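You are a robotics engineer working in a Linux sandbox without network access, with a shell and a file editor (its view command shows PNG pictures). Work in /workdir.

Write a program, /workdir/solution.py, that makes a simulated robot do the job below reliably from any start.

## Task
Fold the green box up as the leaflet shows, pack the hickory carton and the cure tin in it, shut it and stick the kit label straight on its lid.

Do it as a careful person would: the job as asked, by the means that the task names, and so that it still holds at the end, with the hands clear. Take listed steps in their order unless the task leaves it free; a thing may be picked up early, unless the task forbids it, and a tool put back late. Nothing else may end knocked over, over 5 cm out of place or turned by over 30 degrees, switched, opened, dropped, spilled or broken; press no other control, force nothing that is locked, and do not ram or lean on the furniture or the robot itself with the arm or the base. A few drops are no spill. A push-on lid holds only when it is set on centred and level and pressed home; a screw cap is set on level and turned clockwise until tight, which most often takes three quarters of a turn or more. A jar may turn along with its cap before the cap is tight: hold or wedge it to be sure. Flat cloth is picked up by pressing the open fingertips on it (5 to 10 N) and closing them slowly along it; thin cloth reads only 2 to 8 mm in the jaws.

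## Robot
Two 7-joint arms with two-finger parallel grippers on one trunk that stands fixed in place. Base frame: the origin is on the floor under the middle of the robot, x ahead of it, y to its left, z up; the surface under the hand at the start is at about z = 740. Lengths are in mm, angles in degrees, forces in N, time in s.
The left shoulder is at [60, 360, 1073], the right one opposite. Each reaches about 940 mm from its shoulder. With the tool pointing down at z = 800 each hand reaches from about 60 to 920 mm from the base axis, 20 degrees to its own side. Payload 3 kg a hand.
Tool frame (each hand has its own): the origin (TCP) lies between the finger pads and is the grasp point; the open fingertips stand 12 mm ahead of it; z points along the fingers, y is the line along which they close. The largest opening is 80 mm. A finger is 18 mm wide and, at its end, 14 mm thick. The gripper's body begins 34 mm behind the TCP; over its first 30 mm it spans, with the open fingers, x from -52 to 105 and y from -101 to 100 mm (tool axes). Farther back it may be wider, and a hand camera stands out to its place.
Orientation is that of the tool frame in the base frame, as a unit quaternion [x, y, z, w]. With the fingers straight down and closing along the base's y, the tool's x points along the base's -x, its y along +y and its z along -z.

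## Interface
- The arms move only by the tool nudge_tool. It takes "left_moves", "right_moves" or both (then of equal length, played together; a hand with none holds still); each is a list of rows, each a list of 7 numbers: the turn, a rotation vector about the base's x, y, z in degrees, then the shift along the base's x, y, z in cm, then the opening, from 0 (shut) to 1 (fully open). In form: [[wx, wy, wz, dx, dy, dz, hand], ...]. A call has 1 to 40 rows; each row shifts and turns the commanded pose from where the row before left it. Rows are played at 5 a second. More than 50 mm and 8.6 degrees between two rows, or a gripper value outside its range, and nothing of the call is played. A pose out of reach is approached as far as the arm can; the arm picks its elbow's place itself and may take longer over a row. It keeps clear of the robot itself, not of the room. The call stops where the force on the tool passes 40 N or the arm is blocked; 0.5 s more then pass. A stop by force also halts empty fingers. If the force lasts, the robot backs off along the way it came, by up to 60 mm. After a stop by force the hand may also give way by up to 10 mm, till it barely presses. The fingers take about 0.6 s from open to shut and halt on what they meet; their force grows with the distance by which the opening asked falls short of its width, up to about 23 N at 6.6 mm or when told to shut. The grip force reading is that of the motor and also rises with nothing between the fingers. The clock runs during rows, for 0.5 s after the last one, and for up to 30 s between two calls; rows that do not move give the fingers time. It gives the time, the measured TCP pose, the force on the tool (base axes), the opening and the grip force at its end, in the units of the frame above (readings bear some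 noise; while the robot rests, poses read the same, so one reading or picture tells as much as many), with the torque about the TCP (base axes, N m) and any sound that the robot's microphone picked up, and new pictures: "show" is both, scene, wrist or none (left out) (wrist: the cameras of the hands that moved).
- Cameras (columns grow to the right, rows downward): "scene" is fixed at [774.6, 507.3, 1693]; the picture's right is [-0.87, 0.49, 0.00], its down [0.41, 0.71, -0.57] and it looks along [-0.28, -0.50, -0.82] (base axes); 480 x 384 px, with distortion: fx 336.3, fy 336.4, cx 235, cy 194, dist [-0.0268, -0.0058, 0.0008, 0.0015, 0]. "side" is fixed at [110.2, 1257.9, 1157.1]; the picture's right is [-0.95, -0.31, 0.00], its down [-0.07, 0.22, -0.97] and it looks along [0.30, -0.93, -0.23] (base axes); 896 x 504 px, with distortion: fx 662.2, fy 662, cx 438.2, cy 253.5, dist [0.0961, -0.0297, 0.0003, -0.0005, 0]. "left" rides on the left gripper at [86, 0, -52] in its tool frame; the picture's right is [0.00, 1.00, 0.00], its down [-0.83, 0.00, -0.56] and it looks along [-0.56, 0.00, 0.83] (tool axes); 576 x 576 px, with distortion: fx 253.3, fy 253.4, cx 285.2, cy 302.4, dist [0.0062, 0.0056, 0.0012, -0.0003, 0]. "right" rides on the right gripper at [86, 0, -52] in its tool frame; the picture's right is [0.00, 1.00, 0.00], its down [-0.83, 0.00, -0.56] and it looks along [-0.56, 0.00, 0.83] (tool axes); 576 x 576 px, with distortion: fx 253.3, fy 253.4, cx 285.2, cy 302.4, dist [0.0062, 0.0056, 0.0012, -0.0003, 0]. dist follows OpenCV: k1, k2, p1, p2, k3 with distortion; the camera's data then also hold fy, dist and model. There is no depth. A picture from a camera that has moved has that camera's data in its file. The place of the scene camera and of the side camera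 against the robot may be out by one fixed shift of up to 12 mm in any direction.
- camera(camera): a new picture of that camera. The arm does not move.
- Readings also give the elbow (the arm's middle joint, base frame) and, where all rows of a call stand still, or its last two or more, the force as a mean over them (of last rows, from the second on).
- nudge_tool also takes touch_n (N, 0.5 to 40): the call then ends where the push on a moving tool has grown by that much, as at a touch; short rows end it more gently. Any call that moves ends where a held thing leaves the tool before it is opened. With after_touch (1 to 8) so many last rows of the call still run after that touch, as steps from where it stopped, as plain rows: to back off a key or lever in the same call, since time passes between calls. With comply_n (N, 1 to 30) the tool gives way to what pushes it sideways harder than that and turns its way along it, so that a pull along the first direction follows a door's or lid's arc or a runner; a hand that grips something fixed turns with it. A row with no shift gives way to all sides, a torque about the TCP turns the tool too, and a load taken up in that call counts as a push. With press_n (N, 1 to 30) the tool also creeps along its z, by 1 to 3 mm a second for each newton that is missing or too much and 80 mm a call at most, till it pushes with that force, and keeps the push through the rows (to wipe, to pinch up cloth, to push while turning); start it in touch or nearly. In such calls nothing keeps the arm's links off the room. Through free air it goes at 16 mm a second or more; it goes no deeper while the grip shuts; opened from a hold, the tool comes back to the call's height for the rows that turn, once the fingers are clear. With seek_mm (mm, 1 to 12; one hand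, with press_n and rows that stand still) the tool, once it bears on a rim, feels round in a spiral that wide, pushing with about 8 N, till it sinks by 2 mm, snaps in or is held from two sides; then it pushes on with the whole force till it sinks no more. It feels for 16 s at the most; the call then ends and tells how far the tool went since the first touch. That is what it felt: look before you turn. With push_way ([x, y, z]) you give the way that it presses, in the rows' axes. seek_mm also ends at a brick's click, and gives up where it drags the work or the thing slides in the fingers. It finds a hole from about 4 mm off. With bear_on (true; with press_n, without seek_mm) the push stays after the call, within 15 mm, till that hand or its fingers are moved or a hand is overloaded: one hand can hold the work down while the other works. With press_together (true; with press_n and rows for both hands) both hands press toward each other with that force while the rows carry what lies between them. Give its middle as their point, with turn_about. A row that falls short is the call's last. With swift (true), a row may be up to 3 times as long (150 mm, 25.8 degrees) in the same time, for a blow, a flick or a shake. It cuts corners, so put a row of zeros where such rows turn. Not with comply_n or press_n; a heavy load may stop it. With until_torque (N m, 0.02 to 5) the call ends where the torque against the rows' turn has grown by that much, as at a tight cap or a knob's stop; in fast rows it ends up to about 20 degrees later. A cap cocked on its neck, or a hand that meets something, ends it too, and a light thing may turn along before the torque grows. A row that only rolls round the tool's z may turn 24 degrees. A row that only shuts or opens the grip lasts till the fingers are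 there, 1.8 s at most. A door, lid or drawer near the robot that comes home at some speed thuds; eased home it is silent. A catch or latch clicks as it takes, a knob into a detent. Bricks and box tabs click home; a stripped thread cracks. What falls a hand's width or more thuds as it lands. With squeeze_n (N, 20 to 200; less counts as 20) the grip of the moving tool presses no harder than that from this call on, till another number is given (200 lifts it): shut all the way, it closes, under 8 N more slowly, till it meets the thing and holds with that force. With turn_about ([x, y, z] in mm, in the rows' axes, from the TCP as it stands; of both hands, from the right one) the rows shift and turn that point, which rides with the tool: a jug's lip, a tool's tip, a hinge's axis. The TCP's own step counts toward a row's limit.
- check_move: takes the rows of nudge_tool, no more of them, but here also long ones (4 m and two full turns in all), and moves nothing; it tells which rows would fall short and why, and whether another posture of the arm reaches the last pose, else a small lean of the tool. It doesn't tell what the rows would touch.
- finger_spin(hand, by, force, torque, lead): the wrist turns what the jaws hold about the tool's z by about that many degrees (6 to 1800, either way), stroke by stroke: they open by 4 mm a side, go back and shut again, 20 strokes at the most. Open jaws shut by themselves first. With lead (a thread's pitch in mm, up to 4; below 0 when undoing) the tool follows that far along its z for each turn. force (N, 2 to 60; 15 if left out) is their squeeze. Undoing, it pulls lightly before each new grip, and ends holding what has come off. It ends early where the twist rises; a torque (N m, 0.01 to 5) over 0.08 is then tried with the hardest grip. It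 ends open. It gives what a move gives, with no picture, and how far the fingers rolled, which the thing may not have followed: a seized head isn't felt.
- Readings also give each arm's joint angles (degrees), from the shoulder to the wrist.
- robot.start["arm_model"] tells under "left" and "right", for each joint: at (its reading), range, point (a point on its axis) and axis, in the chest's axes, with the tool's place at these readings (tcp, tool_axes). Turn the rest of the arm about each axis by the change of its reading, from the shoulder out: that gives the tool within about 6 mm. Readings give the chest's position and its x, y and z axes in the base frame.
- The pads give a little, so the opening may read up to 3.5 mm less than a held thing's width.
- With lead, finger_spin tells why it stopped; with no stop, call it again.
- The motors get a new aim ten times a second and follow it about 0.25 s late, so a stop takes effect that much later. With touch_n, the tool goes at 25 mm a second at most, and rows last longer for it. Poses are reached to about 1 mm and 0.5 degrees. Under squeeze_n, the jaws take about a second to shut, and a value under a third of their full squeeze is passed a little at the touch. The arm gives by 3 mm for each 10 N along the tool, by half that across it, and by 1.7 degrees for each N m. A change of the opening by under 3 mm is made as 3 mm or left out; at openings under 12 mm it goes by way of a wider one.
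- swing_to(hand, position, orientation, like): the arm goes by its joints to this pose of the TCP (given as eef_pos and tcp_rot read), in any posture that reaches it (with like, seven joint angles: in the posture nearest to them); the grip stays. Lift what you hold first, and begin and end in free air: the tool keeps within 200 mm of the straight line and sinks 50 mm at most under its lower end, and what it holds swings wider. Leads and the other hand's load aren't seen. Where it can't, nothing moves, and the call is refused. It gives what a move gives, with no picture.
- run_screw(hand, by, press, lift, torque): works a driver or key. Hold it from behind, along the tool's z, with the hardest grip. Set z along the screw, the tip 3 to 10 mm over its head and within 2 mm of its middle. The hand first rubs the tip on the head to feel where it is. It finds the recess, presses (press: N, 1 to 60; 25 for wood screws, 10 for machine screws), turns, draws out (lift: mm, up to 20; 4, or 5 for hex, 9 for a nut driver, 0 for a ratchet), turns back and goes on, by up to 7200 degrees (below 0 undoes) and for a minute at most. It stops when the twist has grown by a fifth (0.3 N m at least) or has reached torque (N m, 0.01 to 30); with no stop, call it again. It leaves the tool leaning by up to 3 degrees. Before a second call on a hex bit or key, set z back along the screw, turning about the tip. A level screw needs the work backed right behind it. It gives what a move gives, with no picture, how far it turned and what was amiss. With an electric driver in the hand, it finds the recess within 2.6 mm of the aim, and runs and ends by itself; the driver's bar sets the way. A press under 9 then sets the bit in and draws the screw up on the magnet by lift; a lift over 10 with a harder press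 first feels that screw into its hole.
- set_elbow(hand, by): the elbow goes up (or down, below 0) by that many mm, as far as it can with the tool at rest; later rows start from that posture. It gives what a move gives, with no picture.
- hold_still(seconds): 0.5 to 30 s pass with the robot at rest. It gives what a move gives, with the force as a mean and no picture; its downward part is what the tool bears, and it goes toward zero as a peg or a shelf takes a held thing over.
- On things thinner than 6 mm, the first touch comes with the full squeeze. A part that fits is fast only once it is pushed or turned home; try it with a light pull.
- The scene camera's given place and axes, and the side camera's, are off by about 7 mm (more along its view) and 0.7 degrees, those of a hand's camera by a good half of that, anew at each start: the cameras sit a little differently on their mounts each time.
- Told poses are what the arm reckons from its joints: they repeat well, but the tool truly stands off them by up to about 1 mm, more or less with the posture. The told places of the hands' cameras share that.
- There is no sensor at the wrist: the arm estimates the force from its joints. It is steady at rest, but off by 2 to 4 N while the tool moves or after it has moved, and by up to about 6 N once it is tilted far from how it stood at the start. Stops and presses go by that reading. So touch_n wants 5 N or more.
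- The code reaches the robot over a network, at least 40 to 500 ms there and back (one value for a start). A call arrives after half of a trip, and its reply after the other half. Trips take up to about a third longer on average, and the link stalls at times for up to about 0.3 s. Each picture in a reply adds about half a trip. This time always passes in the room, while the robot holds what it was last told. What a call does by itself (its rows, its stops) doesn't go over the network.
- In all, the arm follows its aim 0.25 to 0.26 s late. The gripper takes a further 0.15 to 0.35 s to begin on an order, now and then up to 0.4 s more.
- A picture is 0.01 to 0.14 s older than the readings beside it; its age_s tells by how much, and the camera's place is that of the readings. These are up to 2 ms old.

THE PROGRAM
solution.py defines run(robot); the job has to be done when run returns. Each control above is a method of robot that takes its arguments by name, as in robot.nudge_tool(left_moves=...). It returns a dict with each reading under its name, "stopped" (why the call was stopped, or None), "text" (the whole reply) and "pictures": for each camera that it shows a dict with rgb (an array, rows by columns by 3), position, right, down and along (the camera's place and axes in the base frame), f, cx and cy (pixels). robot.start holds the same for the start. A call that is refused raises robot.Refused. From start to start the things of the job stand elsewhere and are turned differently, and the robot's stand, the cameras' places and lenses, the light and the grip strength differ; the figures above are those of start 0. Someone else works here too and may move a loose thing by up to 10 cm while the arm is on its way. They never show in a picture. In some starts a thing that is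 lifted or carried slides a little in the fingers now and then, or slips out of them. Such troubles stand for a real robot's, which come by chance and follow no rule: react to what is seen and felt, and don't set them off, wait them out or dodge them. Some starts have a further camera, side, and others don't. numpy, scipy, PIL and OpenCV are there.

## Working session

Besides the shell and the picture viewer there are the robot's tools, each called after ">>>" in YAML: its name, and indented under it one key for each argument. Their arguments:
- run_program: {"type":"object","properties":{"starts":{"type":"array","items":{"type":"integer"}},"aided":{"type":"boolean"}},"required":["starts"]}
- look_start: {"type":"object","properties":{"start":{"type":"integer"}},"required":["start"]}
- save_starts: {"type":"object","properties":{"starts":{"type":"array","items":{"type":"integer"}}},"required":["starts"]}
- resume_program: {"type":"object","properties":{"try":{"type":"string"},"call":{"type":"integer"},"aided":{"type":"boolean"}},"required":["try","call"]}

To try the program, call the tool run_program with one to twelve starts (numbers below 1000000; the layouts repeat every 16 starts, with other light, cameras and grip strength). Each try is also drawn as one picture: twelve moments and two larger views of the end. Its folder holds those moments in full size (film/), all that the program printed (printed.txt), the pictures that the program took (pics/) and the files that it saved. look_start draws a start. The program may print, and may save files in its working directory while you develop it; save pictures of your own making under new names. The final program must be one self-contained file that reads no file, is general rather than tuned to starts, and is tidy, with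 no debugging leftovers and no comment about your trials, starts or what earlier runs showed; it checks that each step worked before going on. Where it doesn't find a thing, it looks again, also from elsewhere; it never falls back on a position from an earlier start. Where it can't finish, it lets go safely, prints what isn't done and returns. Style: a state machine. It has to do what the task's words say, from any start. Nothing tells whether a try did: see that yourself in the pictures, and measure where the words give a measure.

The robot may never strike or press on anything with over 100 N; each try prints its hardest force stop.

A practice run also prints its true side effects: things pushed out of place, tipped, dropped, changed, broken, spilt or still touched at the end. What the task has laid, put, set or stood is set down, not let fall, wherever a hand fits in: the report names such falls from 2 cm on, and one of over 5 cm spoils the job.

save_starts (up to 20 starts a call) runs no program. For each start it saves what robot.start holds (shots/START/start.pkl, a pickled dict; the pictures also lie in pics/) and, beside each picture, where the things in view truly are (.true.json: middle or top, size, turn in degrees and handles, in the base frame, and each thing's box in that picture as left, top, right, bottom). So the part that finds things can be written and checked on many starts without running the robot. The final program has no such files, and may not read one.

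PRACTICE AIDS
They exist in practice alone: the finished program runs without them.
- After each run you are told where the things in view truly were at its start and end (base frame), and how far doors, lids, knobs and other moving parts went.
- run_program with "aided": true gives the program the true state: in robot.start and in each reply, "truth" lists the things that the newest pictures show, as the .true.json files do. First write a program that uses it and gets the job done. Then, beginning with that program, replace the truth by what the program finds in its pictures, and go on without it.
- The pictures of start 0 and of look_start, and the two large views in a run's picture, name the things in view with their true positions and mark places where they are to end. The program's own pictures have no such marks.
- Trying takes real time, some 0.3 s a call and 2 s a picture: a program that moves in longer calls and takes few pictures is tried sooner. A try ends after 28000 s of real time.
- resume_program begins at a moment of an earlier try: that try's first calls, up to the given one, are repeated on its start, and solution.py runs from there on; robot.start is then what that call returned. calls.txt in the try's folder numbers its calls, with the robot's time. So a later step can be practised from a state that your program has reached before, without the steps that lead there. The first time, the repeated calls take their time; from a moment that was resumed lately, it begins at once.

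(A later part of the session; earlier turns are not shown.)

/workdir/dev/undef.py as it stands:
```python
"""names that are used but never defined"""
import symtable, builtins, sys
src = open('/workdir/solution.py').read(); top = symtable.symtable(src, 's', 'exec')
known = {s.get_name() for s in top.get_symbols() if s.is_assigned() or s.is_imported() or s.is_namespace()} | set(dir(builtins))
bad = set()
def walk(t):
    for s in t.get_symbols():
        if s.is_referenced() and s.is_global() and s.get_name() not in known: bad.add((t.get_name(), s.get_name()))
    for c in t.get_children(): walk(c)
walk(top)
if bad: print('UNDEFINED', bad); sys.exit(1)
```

```bash
cd /workdir && ls && wc -l src/*.py && cat mk.sh && cat src/f_job.py
```

```text
__pycache__
dev
last.sh
lg.sh
mk.sh
pics
runs
shots
sm.sh
solution.py
src
start0
tmp
  270 src/a_core.py
  215 src/b_model.py
  460 src/c_vision.py
  179 src/d_plan.py
  451 src/e_folds.py
  494 src/f_job.py
 2069 total
#!/bin/bash
# mk.sh [CHEAT=1] [STOP_AT=name] [FIRST=name] [MAX_TROUBLE=n] [BLOB=path] [X=extra.py]
cd /workdir; CHEAT=0; STOP_AT=; FIRST=; MAX_TROUBLE=99; BLOB=/dev/null; X=/dev/null
for a in "$@"; do eval "$a"; done
{ cat src/*.py; echo; echo "CHEAT=$CHEAT; STOP_AT='$STOP_AT'; FIRST='$FIRST'; MAX_TROUBLE=$MAX_TROUBLE; BLOB='$(cat $BLOB)'"; cat $X dev/dbg.py; } > solution.py
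python3 -m py_compile solution.py && python3 dev/undef.py && echo built


# ---------------------------------------------------------------- the job

class Job:
    """The state machine. Each state looks, hands over if its part is done, and else acts and comes again."""

    VISITS = 10

    def __init__(self, robot):
        self.arms = Arms(robot)
        self.mounts = {side: np.zeros(6) for side in SIDES}
        self.visits = Counter()
        self.box = self.room = self.label = None
        self.edge = 0.0        # the x of the table's near edge
        self.lies = {}
        self.packed = set()
        self.views = []        # the pictures of the last look
        self.worked = []       # creases that were bent since the last look
        self.fresh = False     # nothing was touched since the last look
        self.taken_from = None  # the grip at which the carried item was picked up

    def run(self, state=None):
        state = state or self.survey
        while state:
            self.visits[state] += 1
            if self.visits[state] > self.VISITS:
                print(f"Not done: could not {state.__doc__}, so the steps after it were left out too.")
                break
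            try:
                state = state()
            except Trouble as trouble:
                print(f"{state.__name__}: {trouble}")
                self.let_go()
        self.let_go()

    def let_go(self):
        """Put back what is carried, open both hands and take them up; one that steadies the box goes last."""
        arms = self.arms
        arms.frame, self.fresh = TABLE, False
        first, last = sorted(SIDES, key=lambda side: (arms.pinches(side), -arms.at(side).tip[2]))
        for side in (first, last, first):
            try:
                if side == LEFT and self.taken_from and arms.gap(LEFT) > arms.asked_gap[LEFT] + 1.5:
                    rise = max(0, 115 - arms.at(LEFT).tip[2])
                    arms.one(LEFT, [moved(arms.at(LEFT), 0, 0, rise), moved(self.taken_from, 0, 0, 100)], step=20)
                    self.set_down(self.taken_from, 80)
                if arms.at(side).tip[2] < 270:
                    clear = drawn_back(arms.at(side), 50)
                    apart = np.clip(260 - side * (arms.at(-side).tip[1] - clear.tip[1]), 0, 120)
                    above = drawn_in(side, moved(clear, 0, -side * apart / 3, max(0, 170 - clear.tip[2])), 750)
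                    high = way(clear.tip * (1, 1, 0) + (0, -side * apart, 300), straightened(clear.turn))
                    path = [clear, above, drawn_in(side, high, 720)]
                    arms.one(side, [jaws(arms.gap(side) + 36)] * 3 + path, step=20, giving=True)
                    arms.unwind(side)
            except Trouble as trouble:
                print(f"letting go: {trouble}")
        self.taken_from = None

    # ------------------------------------------------------------ looking

    def snap(self, paths, step=45):
        """Play {side: waypoints}, come to rest and give the views of these hands."""
        self.arms.both({side: path + [STILL] * 2 for side, path in paths.items()}, step, 8.4, show="wrist")
        return [View(self.arms, side, self.mounts[side]) for side in paths]

    def lookout(self, side, v=20):
        """The way to a place from which this hand's camera sees the whole box."""
        goal, here = mirrored(side, way((250, v, 360), lean(20) * OUTWARD, 80)), self.arms.at(side)
        path = []
        if here.tip[2] < 280:
            path.append(Way(vec(side * max(side * here.tip[0], 230), max(here.tip[1], -30), 290)))
        if (goal.turn * here.turn.inv()).magnitude() > np.radians(130):
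            path.append(way((side * 230, v, 320), FORWARD))
        return path + [goal]

    def look(self):
        """Measure the box with both hand cameras, and make its frame the arms' frame."""
        box, arms = self.box, self.arms
        if not self.fresh:
            views = []
            for v in (20, -70, 110):
                middle = placed(box.pose, MIDDLE * (box["back"] < 30))
                arms.frame = vec(np.clip(middle[0] - 60 * (box["back"] < 30), 420, 600), np.clip(middle[1], 0, 210), WORK_YAW)
                views = self.snap({side: self.lookout(side, v) for side in SIDES})
                if follow_box(box, views, self.worked) > 0.5:
                    break
                if box["back"] < 30 and (blank := find_blank(views)):
                    box.state[:3] = blank.pose
            else:
                raise Trouble("the box does not look as it should")
            for side in SIDES:
                arms.unwind(side)
            self.worked, self.fresh, self.views = [], True, views
        arms.frame = box.pose.copy()
        return box

    def bend(self, creases):
        """Note what the creases should come to in the move that follows."""
        for crease, angle in creases.items():
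            self.box[crease] = angle
        self.worked, self.fresh = self.worked + list(creases), False

    def bring_box(self, side, grip, goal):
        if self.is_off(goal, 8, 2):
            self.box.state[:3] = goal
            carry_box(self.arms, side, grip, goal)
        self.fresh = False

    def stands_at(self, goal):
        """Whether the box, its walls rolled, stands at this pose. If not, it is taken there."""
        if not self.is_off(goal, 25, 6):
            return True
        self.bring_box(RIGHT, pinch_front_wall(self.arms, RIGHT, 90, 36), goal)
        leave_front_wall(self.arms, RIGHT)
        return False

    def is_off(self, goal, distance, angle):
        pose = self.box.pose
        return np.linalg.norm(pose[:2] - goal[:2]) > distance or abs(wrap(pose[2] - goal[2])) > angle

    @property
    def places(self):
        return Places(self.edge, self.label)

    # ------------------------------------------------------------ states

    def survey(self):
        """find the things on the table"""
        again = self.visits[self.survey] - 1
        self.arms.frame, views = vec(35 * (again % 3), 45 * wrap(again, 3), 0), []
        for left, right in (((400, 300, 180), (400, -150, 180)), ((540, 330, 90), (540, -100, 120)),
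                            ((540, 200, 269), (540, -200, 270))):
            views += self.snap({side: [way((x, y, 300), upright(heading), 80)]
                                for side, (x, y, heading) in zip(SIDES, (left, right))})
        views += self.snap({LEFT: [way((580, 420, 300), upright(180))]})
        self.box = find_blank(views)
        if self.box is None:
            raise Trouble("the blank is not in sight")
        spread = np.r_[20, 20, 10, np.zeros(len(SLOT))]
        fit_edges(self.box, views, spread, (12, 8))
        if fit_edges(self.box, views, spread, mounts=list(self.mounts.values())) < 0.7:
            raise Trouble("the blank is not clearly seen")
        self.edge = find_table_edge(views)
        self.label = find_label(views, self.edge)
        self.lies = {item: find_item(item, views, self.edge) for item in ITEMS}
        if self.label is None or None in self.lies.values():
            raise Trouble("the label, the carton or the tin is not in sight")
        self.room = Room(views, self.edge, self.box.hulls() + [footprint(lie) for lie in self.lies.values()],
                         [placed(self.label.pose, FEEDER * 1.08)])
        return self.clear_table

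    def clear_table(self):
        """move the carton and the tin out of the way"""
        banned = work_area(self.box.pose, self.places)
        in_way = [item for item in ITEMS if (banned & Plan.cover([footprint(self.lies[item], -8)])).any()]
        if not in_way:
            return self.place_blank
        item, *later = sorted(in_way, key=lambda item: -self.lies[item].pose[1])
        lie = self.locate(item)
        banned |= Plan.cover([footprint(self.lies[other], 45) for other in ITEMS if other not in in_way])
        _, goal = parking_place([lie] + [self.lies[other] for other in later], banned, self.room, self.edge)
        if goal is None:
            print(f"No room is seen for the {item.name}.")
            return self.survey
        height = self.pick(item, 17, 34)
        place = way((*goal[:2], height), rot(Z, goal[2]) * ITEM_GRIP)
        self.arms.one(LEFT, [moved(place, 0, 0, 34)])
        self.lies[item] = Lie(goal, lie.size)
        self.set_down(place, 80)
        self.locate(item)
        return self.clear_table

    def place_blank(self):
        """slide the blank to where it is folded"""
        arms = self.arms
        self.look()
        if not self.is_off(self.places.flat, 22, 5) and self.box.pose[0] > self.places.flat[0] - 10:
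            return self.raise_front
        plan = next_cage(slide_paths(self.box.pose, self.places.flat), self.room)
        if plan is None:
            raise Trouble("there is no way to get at the blank")
        cage, poses = plan

        def caged(stages):
            paths = {}
            for side, (edges, turn) in cage.items():
                inward = -rot(Z, poses[:, 2].mean()).apply(edges[0][1] + edges[1][1])
                rise = 0.4 * min(arms.jolts[side], 2)
                paths[side] = [way(in_notch(edges, pose[None], turn, play)[0] + Z * (z + rise), cornered(turn, inward), 0)
                               for pose, z, play in stages]
            return paths

        arms.frame, self.fresh = TABLE, False
        arms.both(caged([(poses[0], 150, 9)]), step=45, angle=8.4)
        for side in SIDES:
            arms.unwind(side, 30)
        arms.both(caged([(poses[0], 14, 9)]), step=45)
        arms.both(caged([(poses[0], 1.1, 9), (poses[0], 1.1, 3)]), step=3)
        arms.both(caged([(pose, 1.1, 3) for pose in poses[1:]]), step=11, loaded=True)
        self.box.state[:3] = poses[-1]
        arms.both(caged([(poses[-1], 3, 8), (poses[-1], 150, 8)]), step=40)
        return self.place_blank

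    def raise_front(self):
        """fold up the front wall"""
        box = self.look()
        if box["front"] > (83 if self.visits[self.raise_front] < 7 else 75):
            return self.raise_back
        if box["front"] < 12 and self.is_off(self.places.flat, 26, 8):
            return self.place_blank
        angle = box["front"]
        self.bend({"front": 86, ("front ear", LEFT): -24, ("front ear", RIGHT): -24})
        fold_front_wall(self.arms, angle)
        return self.raise_front

    def raise_back(self):
        """fold up the back wall"""
        arms, box = self.arms, self.look()
        if box["back"] > 52:
            return self.fold_ears
        slope = box["back"] + 0.75 * box["lid"]
        if slope < 22:
            grip, slope = pinch_front_wall(arms, RIGHT, box["front"]), 27
            self.bring_box(RIGHT, grip, self.places.back)
            self.bend({"back": slope})
            crease_back_wall(arms, grip)
        self.bend({"back": 64})
        fold_back_wall(arms, slope)
        return self.raise_back

    def fold_ears(self):
        """fold in the four ears"""
        arms, box = self.arms, self.look()
        for side in SIDES:
            ears = [ear for ear in ("back ear", "front ear") if box[ear, side] < 58]
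            if ears:
                grip = pinch_front_wall(arms, -side, box["front"], 68, 17)
                self.bring_box(-side, grip, self.places.work[side])
                arms.press(-side, 8, bear_on=True)
                self.bend({(ear, side): 78 for ear in ears})
                if "back ear" in ears:
                    fold_back_ear(arms, side, box["back"])
                if "front ear" in ears:
                    fold_front_ear(arms, side)
                leave_front_wall(arms, -side)
                return self.fold_ears
        return self.raise_sides

    def raise_sides(self):
        """fold up the side walls"""
        arms, box = self.arms, self.look()
        for side in SIDES:
            if box["outer", side] < 30:
                grip = pinch_front_wall(arms, -side, box["front"])
                self.bring_box(-side, grip, self.places.work[side])
                self.bend({("outer", side): 42})
                raise_side_flap(arms, side, grip, not box.firm)
                leave_front_wall(arms, -side)
                return self.raise_sides
        return self.roll_right

    def roll_right(self):
        """roll the right wall over its ears"""
        return self.roll(RIGHT, self.roll_right, self.roll_left)

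    def roll_left(self):
        """roll the left wall over its ears"""
        return self.roll(LEFT, self.roll_left, self.pack)

    def is_rolled(self, side):
        return self.box["outer", side] > 80 and self.box["rim", side] + self.box["inner", side] > 160

    def roll(self, side, again, onward):
        arms, box = self.arms, self.look()
        if self.is_rolled(side):
            box.lock(side)
            return onward
        if box["outer", side] < 20:
            return self.raise_sides
        first, grip = not box.firm, None
        if not first or self.is_off(self.places.work[side], 30, 12):
            grip = pinch_front_wall(arms, -side, box["front"])
            self.bring_box(-side, grip, self.places.work[side])
        if first and grip:
            leave_front_wall(arms, -side)
            return again
        slope, curled = box["outer", side], box["rim", side] + box["inner", side] > 60
        if first:
            hold_by_tuck(arms, -side, box, *((88, 102) if curled else (72, 86)), 30)
        else:
            arms.press(-side, 10, bear_on=True)
        self.bend({("outer", side): 50, ("rim", side): 45, ("inner", side): 60})
        if curled:
            gather_side_flap(arms, side)
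        else:
            curl_side_flap(arms, side, slope)
        if first:
            arms.press(-side, 7, path=[mirrored(-side, on_tuck(88, 102, 0, 0, 30))], step=8, bear_on=True)
        if seat_side_wall(arms, side):
            box.state[[SLOT[name, side] for name in ("outer", "rim", "inner", "front ear", "back ear")]] = 90
            box["front"] = box["back"] = 90
            self.worked = [("outer", side)]
            if first:
                self.bend({"lid": -8})
                arms.sided(-side, [on_tuck(87, slope, 0, 0, 30) for slope in (95, 88, 81, 74, 67, 60, 67, 74)], step=20)
        leave_side_wall(arms, side)
        (leave_tuck if first else leave_front_wall)(arms, -side)
        return again

    def pack(self):
        """pack the carton and the tin"""
        arms, box = self.arms, self.look()
        self.packed |= {item for item in ITEMS if lies_in_box(item, self.views, box.pose)}
        for item, u in zip(ITEMS, (40, -40)):
            if item not in self.packed:
                self.fresh = False
                self.locate(item)
                height = self.pick(item, 10, 95)
                arms.frame = box.pose.copy()
                turn = lean(-np.sign(u) * 8) * rot(Z, -90) * ITEM_GRIP
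                views = self.snap({LEFT: [way((-260, -25, height + 96), turn), way((u, -25, height + 96), turn)]}, 30)
                held = find_item(item, views, self.edge, 96)
                v = -25 - local(box.pose, held.pose * (1, 1, 0))[1] if held else 0
                arms.ease_in(LEFT, [way((u, v, height + 74), turn), way((u, v + 5, height + 39), turn)])
                self.set_down(way((u, v + 5, height + CARD + 6), turn), self.lies[item].size[1] + 12)
                arms.one(LEFT, [way((u, -30, 115), turn), way((-230, -30, 150), turn)])
                return self.pack
        return self.fold_wings

    def fold_wings(self):
        """fold in the lid's wings"""
        arms, box = self.arms, self.look()
        sides = [side for side in SIDES if box["wing", side] < 66]
        if not sides:
            return self.fold_tuck
        side = sides[0]
        if self.stands_at(self.places.work[side]):
            self.bend({("wing", side): 85})
            hold_by_tuck(arms, -side, box, 90, 101)
            fold_wing(arms, side, 101)
            leave_tuck(arms, -side)
        return self.fold_wings

    def fold_tuck(self):
        """crease the tuck flap"""
        arms, box = self.arms, self.look()
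        if box["tuck"] > 35:
            return self.shut
        if self.stands_at(self.places.work[RIGHT]):
            grip = pinch_front_wall(arms, LEFT, 90, 36)
            arms.press(LEFT, 10, bear_on=True)
            hold_by_tuck(arms, RIGHT, box, 90, 88, 52)
            self.bend({"lid": -28, "tuck": 53})
            fold_tuck(arms, RIGHT, 52)
            leave_tuck(arms, RIGHT)
            self.bring_box(LEFT, grip, self.places.shut)
            leave_front_wall(arms, LEFT)
        return self.fold_tuck

    def shut(self):
        """shut the lid"""
        arms, box = self.arms, self.look()
        if box.lid_slope > 168:
            return self.stick_label
        if box.lid_slope < 100 and not self.stands_at(self.places.shut):
            return self.shut
        slope, tuck = box.lid_slope, min(box["tuck"], 56)  # seen edge on, it may read as folded flat
        self.bend({"lid": 90})
        box["tuck"] = box["wing", LEFT] = box["wing", RIGHT] = 90
        shut_lid(arms, slope, tuck)
        return self.shut

    def stick_label(self):
        """stick the label on the lid"""
        arms, box = self.arms, self.look()
        if self.label_on_lid():
            return self.press_label
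        self.fresh = False
        side, level = label_hand(self.label)
        self.face_label(side, level)
        peel_label(arms, side, level)
        if fit_edges(Label(self.label.pose, self.label.state[3]), self.snap({side: []}), vec(3, 3, 2, 0)) > 0.6:
            raise Trouble("the label is still on its feeder")
        arms.frame = box.pose.copy()
        offer_label(arms, side, level)
        lay_label(arms, side, self.held_label(side))
        return self.press_label

    def press_label(self):
        """press the label down"""
        self.look()
        self.fresh = False
        smooth_label(self.arms, -label_hand(self.label)[0])
        return self.finish

    def finish(self):
        """check the result"""
        if self.look().lid_slope < 168:
            print("Not done: the lid has come open again.")
        elif not self.label_on_lid():
            print("Not done: the label does not lie straight in its place on the lid.")

    # ------------------------------------------------------------ items and label

    def face_label(self, side, level):
        """Measure the label from near by with the hand that is to peel it, and make its frame the arms' frame."""
        arms = self.arms
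        if side == LEFT:
            arms.frame = TABLE
            arms.one(RIGHT, [way((520, -400, 360), upright(270)), way((440, -760, 340), upright(270))], step=45)
            arms.one(LEFT, [way((440, 0, 280), upright(90))], step=45)
        arms.frame = self.label.pose.copy()
        views = self.snap({side: [over_feeder(side, level, 80)]})
        if fit_edges(self.label, views, vec(6, 6, 3, 0)) < 0.75:
            arms.frame = TABLE
            for x, y in ((560, -200), (460, -80)):
                views += self.snap({side: [way((x, y, 300), upright(180 + 90 * side))]})
            self.label = find_label(views, self.edge) or self.label
            raise Trouble("the label is not where it was")
        arms.frame = self.label.pose.copy()

    def held_label(self, side):
        """The pose of the label that hangs from this hand, as the other one sees it against the lid."""
        arms = self.arms
        plane = rot(Z, arms.frame[2]) * LABEL_SLOPE, arms.on_table(side).tip
        views = self.snap({-side: [way((-side * 210, 110, 220), upright(90 + 45 * side), 0),
                                   way((LABEL_SPOT[0], 115, 170), PRESSER)]}, 40)
        label = Label(vec(0, 32, 0), 0, plane)
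        if fit_edges(label, views, vec(10, 15, 8, 5), (18, 8, 4, 3)) < 0.6:
            print("The label is not clearly seen in the jaws; it is laid as it was gripped.")
            return vec(0, 30, 0)
        return label.pose

    def label_on_lid(self):
        pose = self.box.pose
        label = Label(vec(*placed(pose, LABEL_SPOT)[:2], pose[2]), LABEL_SPOT[2])
        return fit_edges(label, self.views, vec(6, 6, 4, 0)) > 0.6 and abs(label.pose[2] - pose[2]) < 5

    def locate(self, item):
        """Look at an item from near by; where it is gone, look for it all over the left of the table."""
        self.arms.frame, views = TABLE, []
        x, y = self.lies[item].pose[:2]
        for spot, heading in (((np.clip(x - 20, 400, 760), np.clip(y, 200, 620), 190), 180), ((450, 300, 300), 180),
                              ((600, 330, 300), 90), ((600, 200, 300), 180), ((600, 250, 300), 260)):
            views += self.snap({LEFT: [way(spot, upright(heading), 80)]})
            lie = find_item(item, views, self.edge)
            if lie:
                self.lies[item] = lie
                return lie
        raise Trouble(f"the {item.name} is not in sight")

    def pick(self, item, depth, lift):
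        """Take an item across its width with the left hand and lift it. Gives the fingertips' height on it."""
        arms = self.arms
        for _ in range(4):
            pose, size = self.lies[item]
            if from_shoulder(LEFT, pose) > 768:
                draw_item_in(arms, self.lies[item])
                self.locate(item)
                continue
            headings = [180 + wrap(pose[2] + flip - 180) for flip in (0, 180)]
            heading = max((h for h in headings if 70 <= h <= 265),
                          key=lambda h: min(20, self.room.clearance(pose * (1, 1, 0) + hand_footprint(h)).min()) - abs(h - 180) / 100)
            grip = way((*pose[:2], size[2] - depth), rot(Z, heading) * ITEM_GRIP, 80)
            lie = find_item(item, self.snap({LEFT: [moved(grip, 0, 0, depth + z) for z in (120, 60)]}), self.edge)
            if lie is None:
                self.locate(item)
                continue
            self.lies[item] = lie
            if np.linalg.norm(lie.pose[:2] - pose[:2]) < 8 and abs(wrap(lie.pose[2] - pose[2], 180)) < 6:
                break
        else:
            raise Trouble(f"the {item.name} does not keep still")
        arms.one(LEFT, [moved(grip, 0, 0, depth + 8)])
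        arms.ease_in(LEFT, [grip])
        arms.one(LEFT, [jaws(size[1] - 6)] * 2)
        if abs(arms.gap(LEFT) - size[1] + 1.5) > 3:
            raise Trouble(f"the {item.name} is not in the jaws")
        self.taken_from = grip._replace(gap=None)
        arms.one(LEFT, [moved(self.taken_from, 0, 0, lift)])
        return grip.tip[2]

    def set_down(self, place, gap):
        """Lower the carried item until it stands, at place or a little above it, and let go."""
        arms = self.arms
        arms.one(LEFT, [moved(place, 0, 0, 14)])
        arms.one(LEFT, [moved(place, 0, 0, -1)], step=4, touch_n=6)
        arms.one(LEFT, [jaws(gap)] * 3 + [moved(place, 0, 0, 55)._replace(gap=gap)])
        self.taken_from = None


def run(robot):
    Job(robot).run()
```

```bash
cd /workdir && cat src/a_core.py src/b_model.py
```

```text
"""Fold a roll-end mailer box, pack it, shut it and label it with two arms.

Lengths are in mm and angles in degrees. Heights count from the table top. The box frame has its
origin in the middle of the floor, u to the right, v toward the lid and z up.
"""
import re
from collections import Counter, namedtuple
from itertools import product

import cv2
import numpy as np
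from scipy import ndimage
from scipy.spatial.transform import Rotation

TABLE_Z = 740.0
LEFT, RIGHT = -1, 1
SIDES = (LEFT, RIGHT)
HAND = {LEFT: "left", RIGHT: "right"}
SHOULDER = {side: np.array([60.0, -360.0 * side]) for side in SIDES}
X, Y, Z = np.eye(3)


class Trouble(Exception):
    """A step did not go as planned; it may be tried again."""


# ---------------------------------------------------------------- geometry

def vec(*values):
    return np.array(values, float)


def sin(angle):
    return np.sin(np.radians(angle))


def cos(angle):
    return np.cos(np.radians(angle))


def wrap(angle, period=360):
    return (angle + period / 2) % period - period / 2


def unit(v):
    return v / np.maximum(np.linalg.norm(v, axis=-1, keepdims=True), 1e-9)


def rot(axis, angle):
    return Rotation.from_rotvec(axis * angle, degrees=True)


def placed(pose, points):
    """Points of the frame pose = (x, y, yaw) in table coordinates."""
    return rot(Z, pose[2]).apply(points) + vec(pose[0], pose[1], 0)


def local(pose, points):
    """Table points in the frame pose = (x, y, yaw)."""
    return rot(Z, -pose[2]).apply(points - vec(pose[0], pose[1], 0))


def upright(heading):
    """Fingers straight down, the hand camera standing out toward heading (0 is +x or +u)."""
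    return rot(Z, heading) * rot(X, 180)


def lean(angle, toward=0):
    """Tips the top of the tool toward a heading."""
    return rot(rot(Z, toward).apply(Y), angle)


TABLE = vec(0, 0, 0)
OUTWARD = upright(0)       # right hand: camera away from the box, jaws along v
FORWARD = upright(-90)     # camera before the box, jaws along u

# A waypoint: the middle of the fingertips, the tool's turn and the jaw gap. None keeps the last.
Way = namedtuple("Way", "tip turn gap", defaults=(None, None, None))
STILL = Way()


def way(tip, turn, gap=None, spot=(0, 0, 0)):
    """The waypoint that puts spot (tool axes, from the middle of the fingertips) at tip."""
    return Way(vec(*tip) - turn.apply(spot), turn, gap)


def jaws(gap):
    return Way(gap=gap)


def moved(w, *shift):
    return w._replace(tip=w.tip + vec(*shift))


def drawn_back(w, distance):
    return w._replace(tip=w.tip - w.turn.apply(Z) * distance)


def swung(w, pivot, axis, angle):
    turn = rot(axis, angle)
    return Way(pivot + turn.apply(w.tip - pivot), turn * w.turn, w.gap)


def straightened(turn):
    """The nearest turn with the fingers straight down."""
    axis = turn.apply(Z)
    return rot(unit(np.cross(axis, -Z)), np.degrees(np.arccos(np.clip(-axis[2], -1, 1)))) * turn


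def cornered(turn, toward):
    """Tilts the tool slightly, so that only the fingertips' corner on that side can touch the table."""
    x, y, _ = np.sign(turn.inv().apply(toward))
    return turn * rot(vec(y, -x, 0), 1.8)


def mirrored(side, w):
    """Waypoints are written for the right side of the box; this gives them for either side."""
    if side == RIGHT or w.tip is None:
        return w
    turn = np.diag([-1, 1, 1]) @ w.turn.as_matrix() @ np.diag([1, -1, 1])
    return Way(w.tip * vec(-1, 1, 1), Rotation.from_matrix(turn), w.gap)


# ---------------------------------------------------------------- arms

class Arms:
    """Both arms, moved through waypoints that are given in self.frame."""

    TIP = 12.0  # the fingertips stand this far ahead of the tool's origin
    UPPER_ARM_ROLL = 8.0

    def __init__(self, robot):
        self.robot = robot
        self.reading = robot.start
        self.frame = TABLE
        self.asked_gap = {side: min(80.0, self.gap(side)) for side in SIDES}
        self.aim = dict.fromkeys(SIDES)
        self.bearing = {}  # the force with which a resting hand keeps pressing down
        self.jolts = Counter()
        self.clicks = 0

    def gap(self, side):
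        return self.reading[HAND[side] + "_finger_gap"]

    def pinches(self, side):
        return self.asked_gap[side] == 0 and self.gap(side) > 0.8

    def force(self, side):
        return rot(Z, -self.frame[2]).apply(self.reading[HAND[side] + "_force"])

    def on_table(self, side):
        turn = Rotation.from_quat(self.reading[HAND[side] + "_tcp_rot"])
        tip = vec(*self.reading[HAND[side] + "_eef_pos"]) + turn.apply(Z) * self.TIP - Z * TABLE_Z
        return Way(tip, turn, self.gap(side))

    def at(self, side):
        """Where the hand is, as a waypoint."""
        tip, turn, _ = self.on_table(side)
        return Way(local(self.frame, tip), rot(Z, -self.frame[2]) * turn)

    def _keys(self, side, path, length, loaded):
        """Where the hand starts, then the path at a given length, in table coordinates and with nothing left out."""
        start = self.aim[side] if loaded and self.aim[side] else self.on_table(side)
        keys = [start._replace(gap=self.asked_gap[side])]
        for w in path + path[-1:] * (length - len(path)):
            old = keys[-1]
            keys.append(Way(old.tip if w.tip is None else placed(self.frame, w.tip),
                            old.turn if w.turn is None else rot(Z, self.frame[2]) * w.turn,
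                            old.gap if w.gap is None else float(np.clip(w.gap, 0, 80))))
        return keys

    def _rows(self, keys, step, angle):
        """The rows for each hand, and for each row the number of the key that it leads to."""
        rows, targets = {side: [] for side in keys}, []
        for index in range(1, min(map(len, keys.values()))):
            legs, count = {}, 1
            for side in keys:
                old, new = keys[side][index - 1:index + 1]
                shift = new.tip - old.tip - (new.turn.apply(Z) - old.turn.apply(Z)) * self.TIP
                twist = (new.turn * old.turn.inv()).as_rotvec(degrees=True)
                legs[side] = np.r_[twist, shift / 10]
                count = max(count, int(np.ceil(max(np.linalg.norm(shift) / step, np.linalg.norm(twist) / angle))))
            for side, leg in legs.items():
                rows[side] += [[*map(float, leg / count), keys[side][index].gap / 80]] * count
            targets += [index] * count
        return rows, targets

    def _play(self, keys, step, angle, options):
        """Gives why the move was stopped, or None, and the number of the key that it was making for."""
        rows, targets = self._rows(keys, step, angle)
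        for first in range(0, len(targets), 40):
            part = {HAND[side] + "_moves": rows[side][first:first + 40] for side in keys}
            extra = {k: v for k, v in options.items() if k != "show" or first + 40 >= len(targets)}
            try:
                self.reading = self.robot.nudge_tool(**part, **extra)
            except self.robot.Refused as refusal:
                raise Trouble(f"move refused: {refusal}") from refusal
            for side in keys:
                self.asked_gap[side] = 80 * part[HAND[side] + "_moves"][-1][6]
            self.clicks += self.reading["text"].count("click")
            if stopped := self.reading["stopped"]:
                row = re.search(r"row (\d+)", stopped)
                return stopped, targets[min(first + (int(row[1]) if row else 40), len(targets)) - 1]
            if "out of reach" in self.reading["text"]:
                return "out of reach", targets[-1]
        return None, targets[-1]

    def both(self, paths, step=30, angle=7, loaded=False, giving=False, **options):
        """Play {side: waypoints} together. Gives True where the move ended at an asked touch.

        A loaded hand goes on from its last aim, not from where the load has pushed it. What is
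        giving may collapse in the jaws, which ends the move early but is no trouble. After one
        jolt, as when a fingertip catches on the table, the rest of the move is played a little higher.
        """
        length = max(map(len, paths.values()))
        keys = {side: self._keys(side, path, length, loaded) for side, path in paths.items()}
        for side in paths:
            self.aim[side] = None
            self.bearing.pop(side, None)
        stopped, target = self._play(keys, step, angle, options)
        if stopped and "passed its limit" in stopped and "other arm" not in stopped:
            rise = {side: 0.5 * (HAND[side] in stopped) for side in keys}
            self.jolts.update(side for side in keys if rise[side])
            for side, force in list(self.bearing.items()):
                self.press(side, force, rows=6, bear_on=True)
            keys = {side: [self.on_table(side)] + [moved(w, 0, 0, rise[side]) for w in keys[side][target:]]
                    for side in keys}
            stopped, _ = self._play(keys, step, angle, options)
        if stopped == "out of reach":
            if max(np.linalg.norm(self.on_table(side).tip - keys[side][-1].tip) for side in keys) < 12:
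                return False
        elif stopped and ("as much as was asked" in stopped or giving and "left the tool" in stopped):
            return True
        if stopped:
            self.bearing.clear()
            raise Trouble(stopped)
        if options.get("bear_on"):
            self.bearing.update(dict.fromkeys(paths, options["press_n"]))
        elif "press_n" not in options:
            self.aim.update({side: keys[side][-1] for side in keys})
        return False

    def one(self, side, path, **options):
        return self.both({side: path}, **options)

    def sided(self, side, path, **options):
        """Play a path that is written for the right hand with either hand, mirrored."""
        return self.one(side, [mirrored(side, w) for w in path], **options)

    def ease_in(self, side, path):
        """Go slowly where nothing should be in the way."""
        if self.one(side, path, step=5, touch_n=10):
            raise Trouble(f"the {HAND[side]} hand has met something")

    def press(self, side, force, rows=4, path=(), **options):
        self.one(side, [*path] + [STILL] * rows, press_n=force, push_way=[0, 0, -1], **options)

    def unwind(self, side, slack=20):
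        """In free air: where the upper arm or the wrist has left its usual posture, bring it back."""
        hand = HAND[side]
        angles, (x, y, z) = self.reading[hand + "_joint angles"], self.reading[hand + "_eef_pos"]
        if abs(angles[2] - self.UPPER_ARM_ROLL) > slack or abs(angles[4]) > 100 or angles[5] < 0:
            bearing = side * np.degrees(np.arctan2(y - SHOULDER[side][1], x - SHOULDER[side][0]))
            like = [bearing - self.UPPER_ARM_ROLL, 10, self.UPPER_ARM_ROLL, angles[3], 0, 50, angles[6]]
            try:
                self.reading = self.robot.swing_to(hand=hand, position=[x, y, z], like=list(map(float, like)),
                                                   orientation=self.reading[hand + "_tcp_rot"])
            except self.robot.Refused:
                return
            self.aim[side] = None


# ---------------------------------------------------------------- the box

CARD = 3.0
HALF_U, HALF_V = 108.2, 66.6   # the floor's creases
WALL_U = 105.0                 # the ears' creases, and the middle of a rolled side wall
WALL_HEIGHT = 65.0
LID_U, LID_LENGTH = 97.0, 129.4

# name: parent, a point on the crease, the way from the crease into the panel, outline when flat
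MIDDLE_PANELS = {
    "floor": (None, (0, 0), (0, 1), [(108.2, -66.6), (108.2, 66.6)]),
    "front": ("floor", (0, -66.6), (0, -1), [(105, -131.6), (105, -66.6)]),
    "back": ("floor", (0, 66.6), (0, 1), [(105, 66.6), (105, 131.6)]),
    "lid": ("back", (0, 131.6), (0, 1), [(97, 131.6), (97, 261)]),
    "tuck": ("lid", (0, 261), (0, 1), [(92, 261), (92, 303), (85, 314.5), (73, 319.8)]),
}
SIDE_PANELS = {
    "outer": ("floor", (108.2, 0), (1, 0), [(108.2, -67.5), (173.3, -67.5), (173.3, 67.5), (108.2, 67.5)]),
    "rim": ("outer", (173.3, 0), (1, 0), [(173.3, -63), (180.1, -63), (180.1, 63), (173.3, 63)]),
    "inner": ("rim", (180.1, 0), (1, 0), [(180.1, -63), (243, -60.4), (243, 60.4), (180.1, 63)]),
    "front ear": ("front", (105, 0), (1, 0), [(105, -129.3), (142, -126.6), (167, -113.5), (167, -70), (105, -70)]),
    "back ear": ("back", (105, 0), (1, 0), [(105, 70), (167, 70), (167, 113.5), (142, 126.6), (105, 129.3)]),
    "wing": ("lid", (97, 0), (1, 0), [(97, 133.5), (113, 139), (130, 153), (153, 189), (153, 235), (97, 254.7)]),
}


class Panel:
    """A convex piece of the blank, with points along its outline."""

    def __init__(self, parent, crease, outward, outline):
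        self.parent = parent
        self.pivot = vec(*crease, CARD / 2)
        self.axis = np.cross(vec(*outward, 0), Z)
        self.corners = np.array([(u, v, CARD / 2) for u, v in outline])
        self.rim, self.rim_out, self.normals = outline_points(self.corners)
        self.rim_along = np.cross(Z, self.rim_out)
        self.offsets = np.sum(self.normals * self.corners, axis=1)


def outline_points(corners, spacing=7):
    """Points along a level anticlockwise outline, their outward normals, and the sides' normals."""
    sides = np.roll(corners, -1, axis=0) - corners
    normals = unit(np.cross(sides, Z))
    points, outs = [], []
    for corner, side, normal in zip(corners, sides, normals):
        count = max(1, int(np.linalg.norm(side) / spacing))
        points += [corner + side * (k + 0.5) / count for k in range(count)]
        outs += [normal] * count
    return np.array(points), np.array(outs), normals


def build_panels():
    def flipped(outline):
        return [(-u, v) for u, v in reversed(outline)]

    panels = {name: Panel(parent, crease, outward, half + flipped(half))
              for name, (parent, crease, outward, half) in MIDDLE_PANELS.items()}
    for side in SIDES:
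        for name, (parent, (u, v), _, outline) in SIDE_PANELS.items():
            panels[name, side] = Panel(parent if parent in MIDDLE_PANELS else (parent, side), (side * u, v),
                                       (side, 0), outline if side == RIGHT else flipped(outline))
    return panels


PANELS = build_panels()
SLOT = {name: 3 + k for k, name in enumerate(list(PANELS)[1:])}
RIM_OWNER = np.concatenate([np.full(len(panel.rim), SLOT.get(name, 0)) for name, panel in PANELS.items()])
LARGE_CREASES = ["front", "back", "lid", "tuck", ("outer", LEFT), ("outer", RIGHT)]


def fold_matrix(axis, angle):
    cross = np.array([[0, -axis[2], axis[1]], [axis[2], 0, -axis[0]], [-axis[1], axis[0], 0]])
    return np.eye(3) + sin(angle) * cross + (1 - cos(angle)) * cross @ cross


class Box:
    """The box as a vector: x, y, yaw and the fold angle of each crease."""

    def __init__(self, state):
        self.state = np.array(state, float)
        self.last_seen = self.state.copy()
        self.firm = set()  # creases that the rolled walls have locked square

    @classmethod
    def flat(cls, pose):
        return cls(np.r_[pose, np.zeros(len(SLOT))])

    @property
    def pose(self):
        return self.state[:3]

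    def __getitem__(self, crease):
        return self.state[SLOT[crease]]

    def __setitem__(self, crease, angle):
        self.state[SLOT[crease]] = angle

    def lock(self, side):
        self.firm |= {"front", "back"} | {(name, side) for name in SIDE_PANELS if name != "wing"}
        for crease in self.firm:
            self[crease] = 90

    def frames(self):
        """For each panel, the turn and shift that take it from the flat blank to its place."""
        frames = {}
        for name, panel in PANELS.items():
            if panel.parent is None:
                frames[name] = fold_matrix(Z, self.state[2]), vec(*self.state[:2], 0)
            else:
                turn, shift = frames[panel.parent]
                fold = fold_matrix(panel.axis, self[name])
                frames[name] = turn @ fold, shift + turn @ (panel.pivot - fold @ panel.pivot)
        return frames

    @property
    def lid_slope(self):
        """The lid's angle over the table: 0 when flat behind the box, 180 when shut."""
        return self["back"] + self["lid"]

    def hulls(self):
        return [PANELS[name].corners @ turn.T + shift for name, (turn, shift) in self.frames().items()]

    def rims(self, eye):
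        """Outline points of the faces that are turned to the eye, their normals and tangents."""
        points, outs, tangents = [], [], []
        for name, (turn, shift) in self.frames().items():
            panel = PANELS[name]
            facing = np.clip((eye - shift) @ turn[:, 2] / 20, -1, 1)
            points.append(panel.rim @ turn.T + shift + turn[:, 2] * facing * CARD / 2)
            outs.append(panel.rim_out @ turn.T)
            tangents.append(panel.rim_along @ turn.T)
        return np.vstack(points), np.vstack(outs), np.vstack(tangents)

    def contrast(self, view, points, outs, tangents):
        """The image to search, the points with no card behind them, and those with card far behind."""
        distance = np.linalg.norm(points - view.eye, axis=1)
        across = unit(np.cross(points - view.eye, tangents))
        across *= (np.sign(np.sum(across * outs, axis=1)) * np.maximum(distance / 100, 4))[:, None]
        shows = self.depth(view.eye, unit(points - outs - view.eye)) > distance - 5
        beyond = self.depth(view.eye, unit(points + across - view.eye))
        return view.greenness, shows & np.isinf(beyond), shows & (beyond > distance + 10)

    def depth(self, eye, rays):
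        """How far each ray goes before it meets the card."""
        nearest = np.full(len(rays), np.inf)
        for name, (turn, shift) in self.frames().items():
            panel = PANELS[name]
            origin, along = (eye - shift) @ turn, rays @ turn
            slope = np.where(np.abs(along[:, 2]) < 1e-6, 1e-6, along[:, 2])
            for face in (0, CARD):
                reach = (face - origin[2]) / slope
                spots = origin + along * reach[:, None]
                inside = (spots @ panel.normals.T < panel.offsets + 1.3).all(axis=1)
                nearest = np.where(inside & (reach > 0), np.minimum(nearest, reach), nearest)
        return nearest


# ---------------------------------------------------------------- the other things

def block(xs, ys, zs):
    return np.array([(x, y, z) for x in xs for y in ys for z in zs], float)


def slab(length, width, bottom, top):
    return block((-length / 2, length / 2), (-width / 2, width / 2), (bottom, top))


def is_pink(view):
    red, green, blue = np.moveaxis(view.rgb, 2, 0)
    return (red - green > 4 + 0.07 * red) & (blue - green > -0.25 * (red - green)) & (green > 0.4 * red)


def is_orange(view):
    red, green, blue = np.moveaxis(view.rgb, 2, 0)
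    return (red - blue > 6 + 0.3 * red) & (np.abs((red + blue) / 2 - green) < 0.25 * (red - blue))


Item = namedtuple("Item", "name size colour")
CARTON = Item("hickory carton", (110, 52, 21), is_orange)
TIN = Item("cure tin", (90, 54, 21), is_pink)
ITEMS = (CARTON, TIN)

# How an item lies: its pose, and its length, width and height that way up.
Lie = namedtuple("Lie", "pose size")

LABEL_WIDTH, LABEL_LENGTH = 76.0, 114.0
FEEDER_HEIGHT = 75.0
FEEDER = block((-60, 60), (-33, 85), (0, FEEDER_HEIGHT))  # in the label's frame; the label juts out toward -y


class Label:
    """The label on a plane, given by its turn and origin: x, y, yaw and height. Its long side is its own y."""

    CORNERS = block((-1, 1), (-1, 1), [0])[[0, 2, 3, 1]] * vec(LABEL_WIDTH, LABEL_LENGTH, 0) / 2
    RIM, OUTS, _ = outline_points(CORNERS, 4)

    def __init__(self, pose, height, plane=(Rotation.identity(), 0)):
        self.state = np.r_[pose, height]
        self.plane = plane

    @property
    def pose(self):
        return self.state[:3]

    def rims(self, _eye):
        turn, origin = self.plane
        points, outs = placed(self.pose, self.RIM) + Z * self.state[3], rot(Z, self.state[2]).apply(self.OUTS)
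        return turn.apply(points) + origin, turn.apply(outs), turn.apply(np.cross(Z, outs))

    def contrast(self, view, points, outs, _tangents):
        beside = view.sample(view.light, view.project(points + 8 * outs)[None])[0]
        dark = beside < 0.6 * view.table_light
        return view.light, dark, np.zeros_like(dark)
```

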